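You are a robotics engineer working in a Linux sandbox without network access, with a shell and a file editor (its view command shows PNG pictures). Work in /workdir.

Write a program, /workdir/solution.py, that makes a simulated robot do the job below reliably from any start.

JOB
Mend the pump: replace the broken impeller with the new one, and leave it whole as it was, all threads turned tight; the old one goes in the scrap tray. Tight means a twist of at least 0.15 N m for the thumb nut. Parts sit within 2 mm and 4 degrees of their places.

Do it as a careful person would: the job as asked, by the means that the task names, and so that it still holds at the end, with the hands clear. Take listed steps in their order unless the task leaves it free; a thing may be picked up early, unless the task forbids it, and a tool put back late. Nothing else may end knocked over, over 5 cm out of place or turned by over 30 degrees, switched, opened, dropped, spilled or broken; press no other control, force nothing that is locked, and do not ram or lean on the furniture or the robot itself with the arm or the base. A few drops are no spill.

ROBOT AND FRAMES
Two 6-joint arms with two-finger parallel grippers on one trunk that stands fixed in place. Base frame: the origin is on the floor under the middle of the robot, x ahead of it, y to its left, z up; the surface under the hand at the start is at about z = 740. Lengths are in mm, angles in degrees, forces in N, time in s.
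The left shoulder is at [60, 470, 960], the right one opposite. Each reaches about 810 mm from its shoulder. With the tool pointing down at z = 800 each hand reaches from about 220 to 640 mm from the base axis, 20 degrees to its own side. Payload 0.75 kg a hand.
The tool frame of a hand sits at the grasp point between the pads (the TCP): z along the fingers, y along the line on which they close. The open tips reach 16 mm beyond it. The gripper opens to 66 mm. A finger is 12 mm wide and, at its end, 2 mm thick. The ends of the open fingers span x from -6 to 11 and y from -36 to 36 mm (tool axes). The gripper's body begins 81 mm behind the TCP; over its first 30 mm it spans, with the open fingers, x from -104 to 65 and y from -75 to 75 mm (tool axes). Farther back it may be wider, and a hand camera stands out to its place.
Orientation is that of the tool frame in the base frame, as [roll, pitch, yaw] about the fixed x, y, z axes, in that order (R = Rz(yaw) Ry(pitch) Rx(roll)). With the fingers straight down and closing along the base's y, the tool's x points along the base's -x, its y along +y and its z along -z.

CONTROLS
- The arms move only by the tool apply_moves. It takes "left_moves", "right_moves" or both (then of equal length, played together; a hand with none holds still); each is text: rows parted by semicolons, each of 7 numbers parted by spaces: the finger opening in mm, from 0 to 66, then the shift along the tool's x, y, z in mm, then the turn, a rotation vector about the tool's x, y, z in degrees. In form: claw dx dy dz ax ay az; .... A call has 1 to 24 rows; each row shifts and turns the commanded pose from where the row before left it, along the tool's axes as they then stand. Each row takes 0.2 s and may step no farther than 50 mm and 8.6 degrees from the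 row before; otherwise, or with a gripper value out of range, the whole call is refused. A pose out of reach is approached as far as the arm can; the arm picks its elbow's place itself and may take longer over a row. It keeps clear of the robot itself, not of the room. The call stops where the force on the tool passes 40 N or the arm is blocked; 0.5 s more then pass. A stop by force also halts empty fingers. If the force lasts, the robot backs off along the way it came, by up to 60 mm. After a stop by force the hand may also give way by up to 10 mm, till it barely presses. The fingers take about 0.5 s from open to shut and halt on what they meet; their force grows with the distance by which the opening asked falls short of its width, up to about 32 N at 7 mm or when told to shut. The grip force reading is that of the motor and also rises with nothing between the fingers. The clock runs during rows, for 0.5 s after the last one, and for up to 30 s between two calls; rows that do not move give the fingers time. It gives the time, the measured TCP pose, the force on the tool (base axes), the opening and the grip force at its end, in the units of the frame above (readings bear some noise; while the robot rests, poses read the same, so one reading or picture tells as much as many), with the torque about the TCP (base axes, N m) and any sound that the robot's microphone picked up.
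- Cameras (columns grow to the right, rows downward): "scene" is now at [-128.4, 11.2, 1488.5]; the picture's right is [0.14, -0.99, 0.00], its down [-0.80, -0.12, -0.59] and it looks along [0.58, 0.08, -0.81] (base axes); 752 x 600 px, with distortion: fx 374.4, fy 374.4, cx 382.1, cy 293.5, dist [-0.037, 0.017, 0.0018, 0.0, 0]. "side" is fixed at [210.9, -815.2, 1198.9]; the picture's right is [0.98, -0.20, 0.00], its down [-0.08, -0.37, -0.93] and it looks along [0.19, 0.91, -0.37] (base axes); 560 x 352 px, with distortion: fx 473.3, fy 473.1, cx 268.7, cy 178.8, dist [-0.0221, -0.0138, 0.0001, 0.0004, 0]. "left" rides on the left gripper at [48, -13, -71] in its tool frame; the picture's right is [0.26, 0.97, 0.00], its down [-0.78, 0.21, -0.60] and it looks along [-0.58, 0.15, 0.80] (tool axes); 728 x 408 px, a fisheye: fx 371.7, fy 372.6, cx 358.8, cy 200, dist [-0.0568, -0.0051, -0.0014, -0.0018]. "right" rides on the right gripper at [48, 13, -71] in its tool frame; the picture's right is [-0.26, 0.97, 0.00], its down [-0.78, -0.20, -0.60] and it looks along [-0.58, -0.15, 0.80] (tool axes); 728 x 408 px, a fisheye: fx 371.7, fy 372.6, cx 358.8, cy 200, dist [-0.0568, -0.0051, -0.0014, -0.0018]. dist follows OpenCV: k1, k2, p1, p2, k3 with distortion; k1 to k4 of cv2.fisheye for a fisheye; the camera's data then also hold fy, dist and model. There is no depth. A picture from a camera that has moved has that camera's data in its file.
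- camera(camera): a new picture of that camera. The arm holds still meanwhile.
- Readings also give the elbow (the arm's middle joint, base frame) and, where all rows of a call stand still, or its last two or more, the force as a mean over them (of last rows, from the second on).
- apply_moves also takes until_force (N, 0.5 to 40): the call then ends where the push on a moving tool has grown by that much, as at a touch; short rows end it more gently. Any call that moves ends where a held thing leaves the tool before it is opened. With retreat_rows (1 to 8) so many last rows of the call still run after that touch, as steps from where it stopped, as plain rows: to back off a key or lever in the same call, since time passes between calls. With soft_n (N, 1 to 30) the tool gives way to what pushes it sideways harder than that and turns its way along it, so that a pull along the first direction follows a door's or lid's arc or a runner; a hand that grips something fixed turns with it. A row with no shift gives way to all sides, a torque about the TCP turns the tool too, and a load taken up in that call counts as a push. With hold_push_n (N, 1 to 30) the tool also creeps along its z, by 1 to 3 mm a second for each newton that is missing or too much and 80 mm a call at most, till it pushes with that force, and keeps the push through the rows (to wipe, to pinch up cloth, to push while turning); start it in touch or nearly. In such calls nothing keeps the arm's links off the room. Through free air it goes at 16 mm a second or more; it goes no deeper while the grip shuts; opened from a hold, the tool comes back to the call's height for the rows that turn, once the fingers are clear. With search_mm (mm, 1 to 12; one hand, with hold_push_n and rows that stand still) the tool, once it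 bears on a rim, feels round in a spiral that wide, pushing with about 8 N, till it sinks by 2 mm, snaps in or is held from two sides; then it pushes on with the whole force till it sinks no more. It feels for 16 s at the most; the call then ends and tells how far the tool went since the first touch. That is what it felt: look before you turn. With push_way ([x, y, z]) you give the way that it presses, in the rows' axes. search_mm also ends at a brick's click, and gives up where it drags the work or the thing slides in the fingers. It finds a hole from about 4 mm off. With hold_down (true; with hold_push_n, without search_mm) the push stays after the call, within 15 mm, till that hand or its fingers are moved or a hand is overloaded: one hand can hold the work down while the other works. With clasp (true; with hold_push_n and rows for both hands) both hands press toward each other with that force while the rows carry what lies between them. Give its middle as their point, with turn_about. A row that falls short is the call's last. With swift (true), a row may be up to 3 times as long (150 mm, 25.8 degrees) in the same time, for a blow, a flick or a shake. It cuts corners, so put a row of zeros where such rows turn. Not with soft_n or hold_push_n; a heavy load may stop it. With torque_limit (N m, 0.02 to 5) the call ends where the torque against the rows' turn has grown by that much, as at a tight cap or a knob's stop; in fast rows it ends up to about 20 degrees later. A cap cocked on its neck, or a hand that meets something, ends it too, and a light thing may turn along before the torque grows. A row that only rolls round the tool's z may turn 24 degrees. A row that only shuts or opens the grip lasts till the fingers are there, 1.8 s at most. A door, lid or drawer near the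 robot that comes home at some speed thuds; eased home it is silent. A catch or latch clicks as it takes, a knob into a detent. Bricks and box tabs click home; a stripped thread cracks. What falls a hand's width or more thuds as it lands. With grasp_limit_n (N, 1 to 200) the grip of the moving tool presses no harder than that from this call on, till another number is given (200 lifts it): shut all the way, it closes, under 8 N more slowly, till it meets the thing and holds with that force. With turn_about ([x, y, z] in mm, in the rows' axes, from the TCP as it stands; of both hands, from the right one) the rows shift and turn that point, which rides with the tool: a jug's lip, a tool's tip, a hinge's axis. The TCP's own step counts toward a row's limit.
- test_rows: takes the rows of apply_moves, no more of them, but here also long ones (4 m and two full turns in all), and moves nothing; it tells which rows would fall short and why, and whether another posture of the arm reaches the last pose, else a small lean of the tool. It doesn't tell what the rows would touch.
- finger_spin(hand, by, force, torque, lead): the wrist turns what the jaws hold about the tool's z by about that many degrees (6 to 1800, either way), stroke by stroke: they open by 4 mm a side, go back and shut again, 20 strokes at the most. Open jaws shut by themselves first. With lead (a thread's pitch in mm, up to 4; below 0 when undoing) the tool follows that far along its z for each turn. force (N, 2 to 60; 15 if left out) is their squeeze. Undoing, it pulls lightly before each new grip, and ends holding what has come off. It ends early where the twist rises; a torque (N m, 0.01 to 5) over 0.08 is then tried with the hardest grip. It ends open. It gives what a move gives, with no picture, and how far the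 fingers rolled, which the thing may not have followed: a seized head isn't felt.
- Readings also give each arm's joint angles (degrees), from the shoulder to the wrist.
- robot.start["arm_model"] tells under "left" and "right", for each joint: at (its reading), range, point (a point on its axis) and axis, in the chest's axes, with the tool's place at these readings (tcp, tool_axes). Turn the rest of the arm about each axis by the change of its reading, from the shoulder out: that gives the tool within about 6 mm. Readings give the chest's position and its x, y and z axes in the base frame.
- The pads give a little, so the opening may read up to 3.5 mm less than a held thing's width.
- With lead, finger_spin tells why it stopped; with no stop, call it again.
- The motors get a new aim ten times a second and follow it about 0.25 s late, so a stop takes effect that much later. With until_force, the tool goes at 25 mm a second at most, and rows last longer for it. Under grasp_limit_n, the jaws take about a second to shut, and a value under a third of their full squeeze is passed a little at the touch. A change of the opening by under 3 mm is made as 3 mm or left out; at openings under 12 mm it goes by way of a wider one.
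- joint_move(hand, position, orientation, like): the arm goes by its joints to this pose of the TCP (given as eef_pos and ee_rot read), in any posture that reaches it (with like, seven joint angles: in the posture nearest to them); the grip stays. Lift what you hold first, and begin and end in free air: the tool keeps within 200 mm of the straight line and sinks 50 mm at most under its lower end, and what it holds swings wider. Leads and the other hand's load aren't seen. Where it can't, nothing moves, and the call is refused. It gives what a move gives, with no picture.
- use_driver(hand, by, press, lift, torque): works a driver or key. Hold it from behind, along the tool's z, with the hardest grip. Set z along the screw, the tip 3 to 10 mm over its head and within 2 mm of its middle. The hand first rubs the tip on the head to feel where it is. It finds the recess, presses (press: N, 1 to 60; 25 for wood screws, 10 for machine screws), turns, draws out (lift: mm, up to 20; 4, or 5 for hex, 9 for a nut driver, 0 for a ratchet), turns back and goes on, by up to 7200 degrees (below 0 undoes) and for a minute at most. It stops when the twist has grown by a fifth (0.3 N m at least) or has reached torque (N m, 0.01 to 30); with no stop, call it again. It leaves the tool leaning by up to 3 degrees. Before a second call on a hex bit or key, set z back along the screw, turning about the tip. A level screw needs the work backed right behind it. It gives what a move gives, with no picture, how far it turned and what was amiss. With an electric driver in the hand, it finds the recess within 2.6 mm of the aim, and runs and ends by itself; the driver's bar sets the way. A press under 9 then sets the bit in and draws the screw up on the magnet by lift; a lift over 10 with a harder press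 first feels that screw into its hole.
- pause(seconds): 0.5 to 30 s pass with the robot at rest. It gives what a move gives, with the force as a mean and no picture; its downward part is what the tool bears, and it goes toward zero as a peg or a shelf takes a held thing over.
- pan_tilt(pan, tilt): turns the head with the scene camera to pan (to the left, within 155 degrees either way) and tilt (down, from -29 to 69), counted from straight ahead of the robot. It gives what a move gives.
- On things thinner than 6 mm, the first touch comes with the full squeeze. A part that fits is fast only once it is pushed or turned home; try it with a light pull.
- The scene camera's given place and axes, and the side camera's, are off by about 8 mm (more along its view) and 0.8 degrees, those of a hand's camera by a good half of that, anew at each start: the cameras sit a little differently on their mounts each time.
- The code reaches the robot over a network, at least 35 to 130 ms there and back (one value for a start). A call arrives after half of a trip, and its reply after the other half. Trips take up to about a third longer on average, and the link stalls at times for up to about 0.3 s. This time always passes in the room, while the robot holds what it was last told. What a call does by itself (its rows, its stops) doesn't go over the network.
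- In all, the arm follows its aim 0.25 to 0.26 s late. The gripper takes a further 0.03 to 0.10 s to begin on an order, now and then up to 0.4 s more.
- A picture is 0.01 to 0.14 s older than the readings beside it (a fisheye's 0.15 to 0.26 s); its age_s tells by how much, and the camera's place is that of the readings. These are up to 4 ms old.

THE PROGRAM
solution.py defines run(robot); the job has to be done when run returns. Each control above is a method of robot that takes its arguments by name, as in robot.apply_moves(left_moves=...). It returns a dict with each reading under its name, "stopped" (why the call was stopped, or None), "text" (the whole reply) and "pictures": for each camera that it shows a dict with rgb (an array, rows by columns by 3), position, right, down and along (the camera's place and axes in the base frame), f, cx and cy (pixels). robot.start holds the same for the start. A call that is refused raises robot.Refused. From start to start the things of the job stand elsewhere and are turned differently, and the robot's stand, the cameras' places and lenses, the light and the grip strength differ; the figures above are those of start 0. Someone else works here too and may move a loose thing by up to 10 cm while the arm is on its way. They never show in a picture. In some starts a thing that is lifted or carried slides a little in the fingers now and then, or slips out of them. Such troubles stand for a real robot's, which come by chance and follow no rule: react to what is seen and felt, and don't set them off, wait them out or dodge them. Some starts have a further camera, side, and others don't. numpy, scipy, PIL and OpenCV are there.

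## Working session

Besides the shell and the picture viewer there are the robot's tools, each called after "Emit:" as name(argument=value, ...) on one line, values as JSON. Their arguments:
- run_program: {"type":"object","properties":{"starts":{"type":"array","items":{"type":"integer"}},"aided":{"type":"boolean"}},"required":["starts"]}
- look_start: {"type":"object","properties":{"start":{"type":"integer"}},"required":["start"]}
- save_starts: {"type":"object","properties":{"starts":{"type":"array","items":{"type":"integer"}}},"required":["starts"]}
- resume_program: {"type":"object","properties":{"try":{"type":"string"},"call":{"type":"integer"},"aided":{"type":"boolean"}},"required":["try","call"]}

Start 0 reads:
time: 0.0
left_eef_pos: [359.4, 213.8, 1017.0]
left_ee_rot: [179.1, -1.0, 179.9]
left_force: [-0.9, -0.6, 0.7]
left_torque: [0.0, -0.01, -0.02]
left_finger_gap: 66.0
left_finger_force: 0.1
left_joint angles: [40.6, 7.9, 0.0, 88.2, 0.0, 85.1, 40.5]
left_elbow: [135.8, 404.9, 1248.9]
right_eef_pos: [274.8, -90.5, 1071.6]
right_ee_rot: [-179.1, -0.6, -179.6]
right_force: [-0.6, 0.3, -0.8]
right_torque: [0.0, -0.02, 0.01]
right_finger_gap: 66.0
right_finger_force: 0.0
right_joint angles: [60.5, 16.6, 0.0, 65.6, 0.1, 99.0, 60.0]
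right_elbow: [130.1, -346.0, 1231.1]
chest position: [-0.1, -0.0, 960.0]
chest axes: [[1.0, 0.0004, 0.0], [-0.0004, 1.0, 0.0], [0.0, 0.0, 1.0]]
head pan, tilt: [8.2, 54.0]
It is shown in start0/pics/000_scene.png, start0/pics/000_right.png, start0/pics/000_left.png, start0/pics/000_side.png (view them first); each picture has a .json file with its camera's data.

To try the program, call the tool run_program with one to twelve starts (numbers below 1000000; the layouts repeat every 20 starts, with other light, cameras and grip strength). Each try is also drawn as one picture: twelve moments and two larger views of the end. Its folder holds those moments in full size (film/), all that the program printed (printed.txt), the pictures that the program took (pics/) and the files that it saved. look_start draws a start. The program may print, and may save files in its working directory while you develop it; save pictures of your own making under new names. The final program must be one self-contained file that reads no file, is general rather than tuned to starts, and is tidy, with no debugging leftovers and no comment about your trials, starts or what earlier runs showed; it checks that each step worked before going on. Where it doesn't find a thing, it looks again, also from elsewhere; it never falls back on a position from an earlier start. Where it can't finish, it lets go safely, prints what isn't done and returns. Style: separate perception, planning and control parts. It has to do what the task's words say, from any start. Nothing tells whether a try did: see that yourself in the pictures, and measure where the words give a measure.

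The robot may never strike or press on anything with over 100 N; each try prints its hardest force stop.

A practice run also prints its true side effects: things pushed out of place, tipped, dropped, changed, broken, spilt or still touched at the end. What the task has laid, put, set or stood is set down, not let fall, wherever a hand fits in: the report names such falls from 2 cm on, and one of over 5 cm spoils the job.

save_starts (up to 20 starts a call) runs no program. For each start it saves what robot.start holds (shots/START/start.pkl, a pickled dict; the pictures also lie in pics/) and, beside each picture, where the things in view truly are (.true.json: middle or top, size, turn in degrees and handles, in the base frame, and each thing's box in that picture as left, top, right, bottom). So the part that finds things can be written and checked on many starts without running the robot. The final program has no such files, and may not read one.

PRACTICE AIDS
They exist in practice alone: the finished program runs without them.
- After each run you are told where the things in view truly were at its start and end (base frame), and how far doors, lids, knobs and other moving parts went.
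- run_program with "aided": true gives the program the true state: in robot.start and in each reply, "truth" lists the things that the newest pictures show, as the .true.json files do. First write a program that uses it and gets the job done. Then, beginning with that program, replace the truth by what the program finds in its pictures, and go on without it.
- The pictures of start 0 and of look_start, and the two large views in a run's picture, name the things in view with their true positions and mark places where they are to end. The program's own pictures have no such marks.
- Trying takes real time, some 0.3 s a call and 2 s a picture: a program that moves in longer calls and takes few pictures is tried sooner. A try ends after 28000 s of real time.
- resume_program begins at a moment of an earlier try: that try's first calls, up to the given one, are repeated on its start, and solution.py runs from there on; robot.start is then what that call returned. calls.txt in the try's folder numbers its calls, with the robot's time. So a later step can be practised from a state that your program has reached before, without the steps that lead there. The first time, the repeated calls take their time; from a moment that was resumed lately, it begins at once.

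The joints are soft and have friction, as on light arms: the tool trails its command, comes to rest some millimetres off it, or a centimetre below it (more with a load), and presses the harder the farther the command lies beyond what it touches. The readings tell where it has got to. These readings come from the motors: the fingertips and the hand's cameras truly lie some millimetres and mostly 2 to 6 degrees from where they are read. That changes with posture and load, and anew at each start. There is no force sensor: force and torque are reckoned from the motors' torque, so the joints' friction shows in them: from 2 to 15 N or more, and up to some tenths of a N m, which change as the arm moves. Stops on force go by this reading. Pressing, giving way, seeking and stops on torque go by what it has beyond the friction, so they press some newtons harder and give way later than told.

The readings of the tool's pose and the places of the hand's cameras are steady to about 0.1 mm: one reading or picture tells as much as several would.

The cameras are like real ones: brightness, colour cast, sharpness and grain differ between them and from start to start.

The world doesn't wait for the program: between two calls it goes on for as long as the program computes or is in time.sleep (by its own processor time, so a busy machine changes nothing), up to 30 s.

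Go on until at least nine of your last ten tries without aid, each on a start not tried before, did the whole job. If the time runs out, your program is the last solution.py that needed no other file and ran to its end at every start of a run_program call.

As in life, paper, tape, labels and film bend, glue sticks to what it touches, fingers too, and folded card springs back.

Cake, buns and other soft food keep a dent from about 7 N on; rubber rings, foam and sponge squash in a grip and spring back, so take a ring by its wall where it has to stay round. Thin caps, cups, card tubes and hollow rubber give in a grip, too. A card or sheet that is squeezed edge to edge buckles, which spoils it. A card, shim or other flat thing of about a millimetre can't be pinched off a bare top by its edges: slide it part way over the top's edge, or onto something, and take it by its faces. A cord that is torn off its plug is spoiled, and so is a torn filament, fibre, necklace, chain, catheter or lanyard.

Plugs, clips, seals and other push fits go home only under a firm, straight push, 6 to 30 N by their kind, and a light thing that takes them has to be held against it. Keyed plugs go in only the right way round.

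```bash
cd /workdir; ls -laR . | head -50; cat start0/pics/*.json | head -150; nproc; free -g; python3 -c "import numpy, scipy, cv2, PIL; print(numpy.__version__, scipy.__version__, cv2.__version__)"
```

```text
.:
total 16
drwxr-xr-x  4 agent agent 4096 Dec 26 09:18 .
drwxr-xr-x 22 root  root  4096 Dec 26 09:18 ..
drwxr-xr-x  2 agent agent 4096 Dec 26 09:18 pics
drwxr-xr-x  3 agent agent 4096 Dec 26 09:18 start0

./pics:
total 8
drwxr-xr-x 2 agent agent 4096 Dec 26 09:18 .
drwxr-xr-x 4 agent agent 4096 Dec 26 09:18 ..

./start0:
total 12
drwxr-xr-x 3 agent agent 4096 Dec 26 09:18 .
drwxr-xr-x 4 agent agent 4096 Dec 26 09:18 ..
drwxr-xr-x 2 agent agent 4096 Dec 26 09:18 pics

./start0/pics:
total 1652
drwxr-xr-x 2 agent agent   4096 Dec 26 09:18 .
drwxr-xr-x 3 agent agent   4096 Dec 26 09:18 ..
-rw-r--r-- 1 agent agent    274 Jan  1  1970 000_left.json
-rw-r--r-- 1 agent agent 367643 Jan  1  1970 000_left.png
-rw-r--r-- 1 agent agent    275 Jan  1  1970 000_right.json
-rw-r--r-- 1 agent agent 401237 Jan  1  1970 000_right.png
-rw-r--r-- 1 agent agent    269 Jan  1  1970 000_scene.json
-rw-r--r-- 1 agent agent 581855 Jan  1  1970 000_scene.png
-rw-r--r-- 1 agent agent    276 Jan  1  1970 000_side.json
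-rw-r--r-- 1 agent agent 310098 Jan  1  1970 000_side.png
{"position": [312.6, 200.3, 1087.3], "right": [-0.2541, 0.967, 0.0189], "down": [0.7866, 0.1953, 0.5857], "along": [0.5628, 0.1637, -0.8103], "f": 371.7, "cx": 358.8, "cy": 200.0, "fy": 372.6, "dist": [-0.0568, -0.0051, -0.0014, -0.0018], "model": "fisheye", "age_s": 0.236}{"position": [227.2, -76.6, 1142.5], "right": [0.2492, 0.9683, -0.0192], "down": [0.7842, -0.19, 0.5908], "along": [0.5683, -0.1623, -0.8067], "f": 371.7, "cx": 358.8, "cy": 200.0, "fy": 372.6, "dist": [-0.0568, -0.0051, -0.0014, -0.0018], "model": "fisheye", "age_s": 0.245}{"position": [-128.4, 11.2, 1488.5], "right": [0.1425, -0.9898, 0.0], "down": [-0.8003, -0.1152, -0.5884], "along": [0.5824, 0.0839, -0.8086], "f": 374.4, "cx": 382.1, "cy": 293.5, "fy": 374.4, "dist": [-0.037, 0.017, 0.0018, 0.0, 0], "model": "radial", "age_s": 0.033}{"position": [210.9, -815.2, 1198.9], "right": [0.9789, -0.2043, 0.0], "down": [-0.0762, -0.3652, -0.9278], "along": [0.1896, 0.9082, -0.3731], "f": 473.3, "cx": 268.7, "cy": 178.8, "fy": 473.1, "dist": [-0.0221, -0.0138, 0.0001, 0.0004, 0], "model": "radial", "age_s": 0.032}2
               total        used        free      shared  buff/cache   available
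Mem:               3           0           3           0           0           3
Swap:              0           0           0
2.3.5 1.16.1 4.12.0
```

View /workdir/start0/pics/000_scene.png

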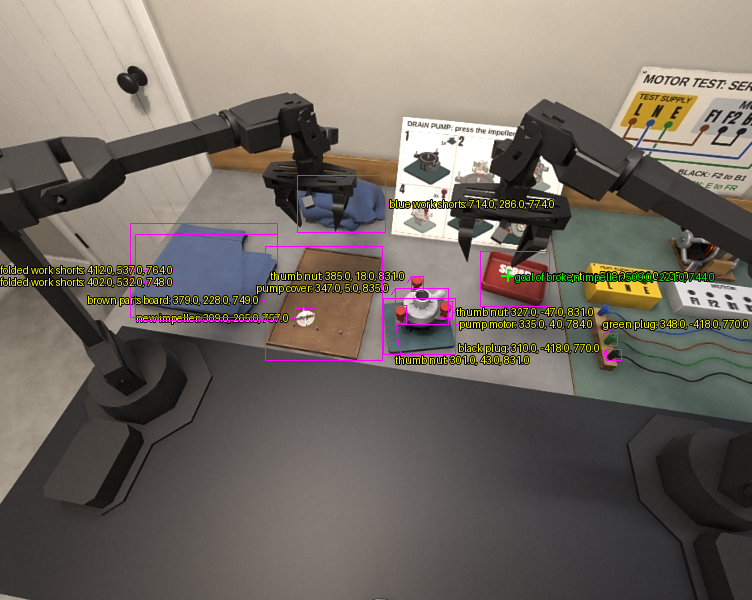

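View /workdir/start0/pics/000_right.png

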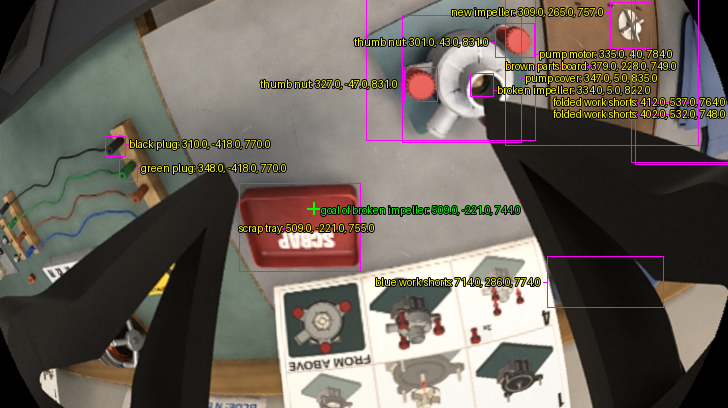

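View /workdir/start0/pics/000_left.png

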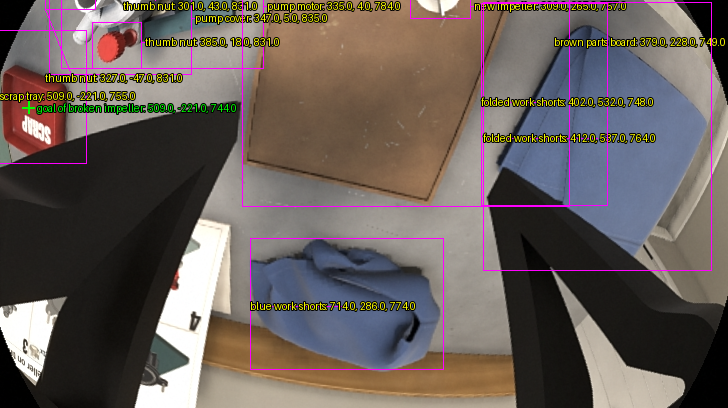

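View /workdir/start0/pics/000_side.png

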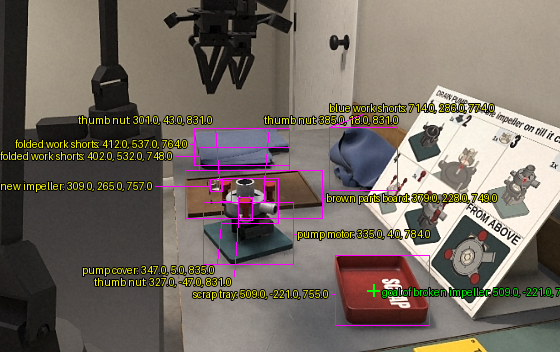

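Emit:
save_starts(starts=[0,1,2,3,4,5,6,7,8,9,10,11,12,13,14,15,16,17,18,19])

```text
shots/0: start.pkl, pics/000_scene.true.json, pics/000_right.true.json, pics/000_left.true.json, pics/000_side.true.json
shots/1: start.pkl, pics/000_scene.true.json, pics/000_right.true.json, pics/000_left.true.json, pics/000_side.true.json
shots/2: start.pkl, pics/000_scene.true.json, pics/000_right.true.json, pics/000_left.true.json, pics/000_side.true.json
shots/3: start.pkl, pics/000_scene.true.json, pics/000_right.true.json, pics/000_left.true.json, pics/000_side.true.json
shots/4: start.pkl, pics/000_scene.true.json, pics/000_right.true.json, pics/000_left.true.json, pics/000_side.true.json
shots/5: start.pkl, pics/000_scene.true.json, pics/000_right.true.json, pics/000_left.true.json, pics/000_side.true.json
shots/6: start.pkl, pics/000_scene.true.json, pics/000_right.true.json, pics/000_left.true.json, pics/000_side.true.json
shots/7: start.pkl, pics/000_scene.true.json, pics/000_right.true.json, pics/000_left.true.json, pics/000_side.true.json
shots/8: start.pkl, pics/000_scene.true.json, pics/000_right.true.json, pics/000_left.true.json, pics/000_side.true.json
shots/9: start.pkl, pics/000_scene.true.json, pics/000_right.true.json, pics/000_left.true.json, pics/000_side.true.json
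shots/10: start.pkl, pics/000_scene.true.json, pics/000_right.true.json, pics/000_left.true.json, pics/000_side.true.json
shots/11: start.pkl, pics/000_scene.true.json, pics/000_right.true.json, pics/000_left.true.json, pics/000_side.true.json
shots/12: start.pkl, pics/000_scene.true.json, pics/000_right.true.json, pics/000_left.true.json, pics/000_side.true.json
shots/13: start.pkl, pics/000_scene.true.json, pics/000_right.true.json, pics/000_left.true.json, pics/000_side.true.json
shots/14: start.pkl, pics/000_scene.true.json, pics/000_right.true.json, pics/000_left.true.json, pics/000_side.true.json
shots/15: start.pkl, pics/000_scene.true.json, pics/000_right.true.json, pics/000_left.true.json, pics/000_side.true.json
shots/16: start.pkl, pics/000_scene.true.json, pics/000_right.true.json, pics/000_left.true.json, pics/000_side.true.json
shots/17: start.pkl, pics/000_scene.true.json, pics/000_right.true.json, pics/000_left.true.json, pics/000_side.true.json
shots/18: start.pkl, pics/000_scene.true.json, pics/000_right.true.json, pics/000_left.true.json, pics/000_side.true.json
shots/19: start.pkl, pics/000_scene.true.json, pics/000_right.true.json, pics/000_left.true.json, pics/000_side.true.json
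```

```bash
cd /workdir; ls -R shots/0; cat shots/0/pics/000_scene.true.json; echo; cat shots/0/pics/000_right.true.json; python3 -c "
import pickle
s=pickle.load(open('shots/0/start.pkl','rb'))
for k,v in s.items():
    if k=='pictures':
        for c,p in v.items(): print(c,{a:(b if a!='rgb' else b.shape) for a,b in p.items()})
    else: print(k,':',v)
"
```

```text
shots/0:
pics
start.pkl

shots/0/pics:
000_left.json
000_left.png
000_left.true.json
000_right.json
000_right.png
000_right.true.json
000_scene.json
000_scene.png
000_scene.true.json
000_side.json
000_side.png
000_side.true.json
{"time_s": 0.0, "things": [{"name": "pump motor", "centre": [335.0, 4.0, 784.0], "size": [150.0, 130.0, 88.0], "yaw": -74.0, "tilt": 0, "foot_top_z": [740.0, 828.0], "box": [383, 298, 455, 354]}, {"name": "pump cover", "centre": [347.0, 5.0, 835.0], "size": [117.0, 98.0, 55.0], "yaw": -74.0, "tilt": 0, "foot_top_z": [808.0, 863.0], "box": [395, 288, 448, 324]}, {"name": "new impeller", "centre": [309.0, 265.0, 757.0], "size": [46.0, 46.0, 22.0], "yaw": 24.0, "tilt": 0, "foot_top_z": [746.0, 768.0], "box": [295, 308, 315, 327]}, {"name": "thumb nut", "centre": [385.0, 18.0, 831.0], "size": [24.0, 24.0, 36.0], "yaw": -74.0, "tilt": 0, "foot_top_z": [813.0, 849.0], "box": [411, 276, 423, 291]}, {"name": "thumb nut", "centre": [301.0, 43.0, 831.0], "size": [24.0, 24.0, 36.0], "yaw": -74.0, "tilt": 0, "foot_top_z": [813.0, 849.0], "box": [395, 305, 406, 323]}, {"name": "thumb nut", "centre": [327.0, -47.0, 831.0], "size": [24.0, 24.0, 36.0], "yaw": -74.0, "tilt": 0, "foot_top_z": [813.0, 849.0], "box": [439, 301, 452, 318]}, {"name": "broken impeller", "centre": [334.0, 5.0, 822.0], "size": [44.0, 44.0, 22.0], "yaw": -74.0, "tilt": 0, "foot_top_z": [811.0, 833.0]}, {"name": "scrap tray",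 "top": [509.0, -221.0, 744.0], "size": [136.0, 106.0], "yaw": 78.0}, {"name": "brown parts board", "centre": [379.0, 228.0, 749.0], "size": [210.0, 300.0, 18.0], "yaw": -91.0, "tilt": 0, "foot_top_z": [740.0, 758.0], "box": [265, 246, 382, 360]}, {"name": "scrap tray", "centre": [509.0, -221.0, 755.0], "size": [150.0, 120.0, 30.0], "yaw": -102.0, "tilt": 0, "foot_top_z": [740.0, 770.0], "box": [480, 251, 549, 306]}, {"name": "folded work shorts", "centre": [412.0, 537.0, 764.0], "size": [317.0, 278.0, 16.0], "yaw": -89.0, "tilt": 0, "foot_top_z": [756.0, 772.0], "box": [130, 223, 277, 317]}, {"name": "folded work shorts", "centre": [402.0, 532.0, 748.0], "size": [317.0, 278.0, 16.0], "yaw": -91.0, "tilt": 0, "foot_top_z": [737.0, 758.0], "box": [135, 234, 277, 320]}, {"name": "blue work shorts", "centre": [714.0, 286.0, 774.0], "corners": [[621.0, 360.0, 774.0], [676.0, 137.0, 742.0], [795.0, 163.0, 743.0], [769.0, 391.0, 741.0]], "top_z": 855.0, "own_corners": [[668.0, 296.0, 741.0], [677.0, 167.0, 741.0], [781.0, 168.0, 745.0], [807.0, 316.0, 742.0]], "lies_open": 0.18, "neck": [734.0, 211.0, 741.0], "box": [297, 175, 385, 232]}, {"name": "black plug", "centre": [310.0, -418.0, 770.0], "size": [22.0, 13.0, 49.0], "yaw": -90.0, "tilt": 0, "foot_top_z": [746.0, 795.0], "box": [606, 349, 621, 360]}, {"name": "green plug", "centre": [348.0, -418.0, 770.0], "size": [22.0, 13.0, 49.0], "yaw": -90.0, "tilt": 0, "foot_top_z": [746.0, 795.0], "box": [603, 333, 617, 345]}]}
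{"time_s": 0.0, "things": [{"name": "pump motor", "centre": [335.0, 4.0, 784.0], "size": [150.0, 130.0, 88.0], "yaw": -74.0, "tilt": 0, "foot_top_z": [740.0, 828.0], "box": [366, -26, 535, 140]}, {"name": "pump cover", "centre": [347.0, 5.0, 835.0], "size": [117.0, 98.0, 55.0], "yaw": -74.0, "tilt": 0, "foot_top_z": [808.0, 863.0], "box": [402, 15, 521, 142]}, {"name": "new impeller", "centre": [309.0, 265.0, 757.0], "size": [46.0, 46.0, 22.0], "yaw": 24.0, "tilt": 0, "foot_top_z": [746.0, 768.0], "box": [610, 2, 651, 48]}, {"name": "thumb nut", "centre": [385.0, 18.0, 831.0], "size": [24.0, 24.0, 36.0], "yaw": -74.0, "tilt": 0, "foot_top_z": [813.0, 849.0]}, {"name": "thumb nut", "centre": [301.0, 43.0, 831.0], "size": [24.0, 24.0, 36.0], "yaw": -74.0, "tilt": 0, "foot_top_z": [813.0, 849.0], "box": [495, 23, 534, 57]}, {"name": "thumb nut", "centre": [327.0, -47.0, 831.0], "size": [24.0, 24.0, 36.0], "yaw": -74.0, "tilt": 0, "foot_top_z": [813.0, 849.0], "box": [404, 67, 437, 101]}, {"name": "broken impeller", "centre": [334.0, 5.0, 822.0], "size": [44.0, 44.0, 22.0], "yaw": -74.0, "tilt": 0, "foot_top_z": [811.0, 833.0], "box": [470, 73, 493, 96]}, {"name": "scrap tray", "top": [509.0, -221.0, 744.0], "size": [136.0, 106.0], "yaw": 78.0}, {"name": "brown parts board", "centre": [379.0, 228.0, 749.0], "size": [210.0, 300.0, 18.0], "yaw": -91.0, "tilt": 0, "foot_top_z": [740.0, 758.0], "box": [505, -85, 698, 145]}, {"name": "scrap tray", "centre": [509.0, -221.0, 755.0], "size": [150.0, 120.0, 30.0], "yaw": -102.0, "tilt": 0, "foot_top_z": [740.0, 770.0], "box": [239, 183, 360, 271]}, {"name": "folded work shorts", "centre": [412.0, 537.0, 764.0], "size": [317.0, 278.0, 16.0], "yaw": -89.0, "tilt": 0, "foot_top_z": [756.0, 772.0], "box": [635, -33, 742, 164]}, {"name":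 "folded work shorts", "centre": [402.0, 532.0, 748.0], "size": [317.0, 278.0, 16.0], "yaw": -91.0, "tilt": 0, "foot_top_z": [737.0, 758.0], "box": [631, -33, 738, 162]}, {"name": "blue work shorts", "centre": [714.0, 286.0, 774.0], "corners": [[621.0, 360.0, 774.0], [676.0, 137.0, 742.0], [795.0, 163.0, 743.0], [769.0, 391.0, 741.0]], "top_z": 855.0, "own_corners": [[668.0, 296.0, 741.0], [677.0, 167.0, 741.0], [781.0, 168.0, 745.0], [807.0, 316.0, 742.0]], "lies_open": 0.18, "neck": [734.0, 211.0, 741.0], "box": [547, 256, 663, 307]}, {"name": "black plug", "centre": [310.0, -418.0, 770.0], "size": [22.0, 13.0, 49.0], "yaw": -90.0, "tilt": 0, "foot_top_z": [746.0, 795.0], "box": [105, 136, 125, 156]}, {"name": "green plug", "centre": [348.0, -418.0, 770.0], "size": [22.0, 13.0, 49.0], "yaw": -90.0, "tilt": 0, "foot_top_z": [746.0, 795.0], "box": [119, 159, 137, 181]}]}stopped : None
text : time: 0.0
left_eef_pos: [359.4, 213.8, 1017.0]
left_ee_rot: [179.1, -1.0, 179.9]
left_force: [-0.9, -0.6, 0.7]
left_torque: [0.0, -0.01, -0.02]
left_finger_gap: 66.0
left_finger_force: 0.1
left_joint angles: [40.6, 7.9, 0.0, 88.2, 0.0, 85.1, 40.5]
left_elbow: [135.8, 404.9, 1248.9]
right_eef_pos: [274.8, -90.5, 1071.6]
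right_ee_rot: [-179.1, -0.6, -179.6]
right_force: [-0.6, 0.3, -0.8]
right_torque: [0.0, -0.02, 0.01]
right_finger_gap: 66.0
right_finger_force: 0.0
right_joint angles: [60.5, 16.6, 0.0, 65.6, 0.1, 99.0, 60.0]
right_elbow: [130.1, -346.0, 1231.1]
chest position: [-0.1, -0.0, 960.0]
chest axes: [[1.0, 0.0004, 0.0], [-0.0004, 1.0, 0.0], [0.0, 0.0, 1.0]]
head pan, tilt: [8.2, 54.0]
time : 0.0
left_eef_pos : [359.4, 213.8, 1017.0]
left_ee_rot : [179.1, -1.0, 179.9]
left_force : [-0.9, -0.6, 0.7]
left_torque : [0.0, -0.01, -0.02]
left_finger_gap : 66.0
left_finger_force : 0.1
left_joint angles : [40.6, 7.9, 0.0, 88.2, 0.0, 85.1, 40.5]
left_elbow : [135.8, 404.9, 1248.9]
right_eef_pos : [274.8, -90.5, 1071.6]
right_ee_rot : [-179.1, -0.6, -179.6]
right_force : [-0.6, 0.3, -0.8]
right_torque : [0.0, -0.02, 0.01]
right_finger_gap : 66.0
right_finger_force : 0.0
right_joint angles : [60.5, 16.6, 0.0, 65.6, 0.1, 99.0, 60.0]
right_elbow : [130.1, -346.0, 1231.1]
chest position : [-0.1, -0.0, 960.0]
chest axes : [[1.0, 0.0004, 0.0], [-0.0004, 1.0, 0.0], [0.0, 0.0, 1.0]]
head pan, tilt : [8.2, 54.0]
scene {'position': array([-128.4,   11.2, 1488.5]), 'right': array([ 0.1425, -0.9898,  0.    ]), 'down': array([-0.8003, -0.1152, -0.5884]), 'along': array([ 0.5824,  0.0839, -0.8086]), 'f': 374.4, 'cx': 382.1, 'cy': 293.5, 'fy': 374.4, 'dist': array([-0.037 ,  0.017 ,  0.0018,  0.    ,  0.    ]), 'model': 'radial', 'age_s': 0.033, 'rgb': (600, 752, 3)}
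right {'position': array([ 227.2,  -76.6, 1142.5]), 'right': array([ 0.2492,  0.9683, -0.0192]), 'down': array([ 0.7842, -0.19  ,  0.5908]), 'along': array([ 0.5683, -0.1623, -0.8067]), 'f': 371.7, 'cx': 358.8, 'cy': 200.0, 'fy': 372.6, 'dist': array([-0.0568, -0.0051, -0.0014, -0.0018]), 'model': 'fisheye', 'age_s': 0.245, 'rgb': (408, 728, 3)}
left {'position': array([ 312.6,  200.3, 1087.3]), 'right': array([-0.2541,  0.967 ,  0.0189]), 'down': array([0.7866, 0.1953, 0.5857]), 'along': array([ 0.5628,  0.1637, -0.8103]), 'f': 371.7, 'cx': 358.8, 'cy': 200.0, 'fy': 372.6, 'dist': array([-0.0568, -0.0051, -0.0014, -0.0018]), 'model': 'fisheye', 'age_s': 0.236, 'rgb': (408, 728, 3)}
side {'position': array([ 210.9, -815.2, 1198.9]), 'right': array([ 0.9789, -0.2043,  0.    ]), 'down': array([-0.0762, -0.3652, -0.9278]), 'along': array([ 0.1896,  0.9082, -0.3731]), 'f': 473.3, 'cx': 268.7, 'cy': 178.8, 'fy': 473.1, 'dist': array([-0.0221, -0.0138,  0.0001,  0.0004,  0.    ]), 'model': 'radial', 'age_s': 0.032, 'rgb': (352, 560, 3)}
arm_model : {'left': {'at': [40.59, 7.95, 0.0, 88.23, 0.0, 85.14, 40.45], 'range': [[-175.0, 175.0], [-104.0, 70.0], [0.0, 0.0], [2.0, 178.0], [-175.0, 175.0], [-105.0, 126.0], [-175.0, 175.0]], 'point': [[60.0, 470.0, -48.0], [60.0, 470.0, 0.0], [60.0, 470.0, 0.0], [136.3, 404.6, 288.9], [287.3, 275.3, 267.3], [362.8, 210.6, 256.6], [361.0, 212.2, 151.9]], 'axis': [[0.0, 0.0, -1.0], [0.6506, 0.7594, 0.0], [0.0, 0.0, 0.0], [0.6506, 0.7594, 0.0], [-0.755, 0.6468, 0.1077], [0.6506, 0.7594, 0.0], [0.0176, -0.0151, 0.9997]], 'slides': [False, False, False, False, False, False, False], 'tcp': [359.4, 213.6, 56.9], 'tool_axes': [[-0.9999, 0.0014, 0.0168], [0.0016, 0.9999, 0.0151], [-0.0168, 0.0151, -0.9997]]}, 'right': {'at': [60.46, 16.58, 0.0, 65.62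, 0.11, 98.95, 60.03], 'range': [[-175.0, 175.0], [-104.0, 70.0], [0.0, 0.0], [2.0, 178.0], [-175.0, 175.0], [-105.0, 126.0], [-175.0, 175.0]], 'point': [[60.0, -470.0, -48.1], [60.0, -470.0, 0.0], [60.0, -470.0, 0.0], [130.3, -345.9, 270.5], [228.0, -173.5, 297.7], [276.9, -87.3, 311.3], [275.7, -89.0, 206.6]], 'axis': [[0.0, 0.0, 1.0], [-0.87, 0.4931, 0.0], [0.0, 0.0, 0.0], [-0.87, 0.4931, 0.0], [0.4885, 0.8619, 0.1358], [-0.8701, 0.4928, 0.0019], [-0.0115, -0.0165, -0.9998]], 'slides': [False, False, False, False, False, False, False], 'tcp': [274.7, -90.6, 111.6], 'tool_axes': [[-0.9999, -0.0068, 0.0108], [-0.007, 0.9998, -0.0164], [-0.0107, -0.0165, -0.9998]]}}
```

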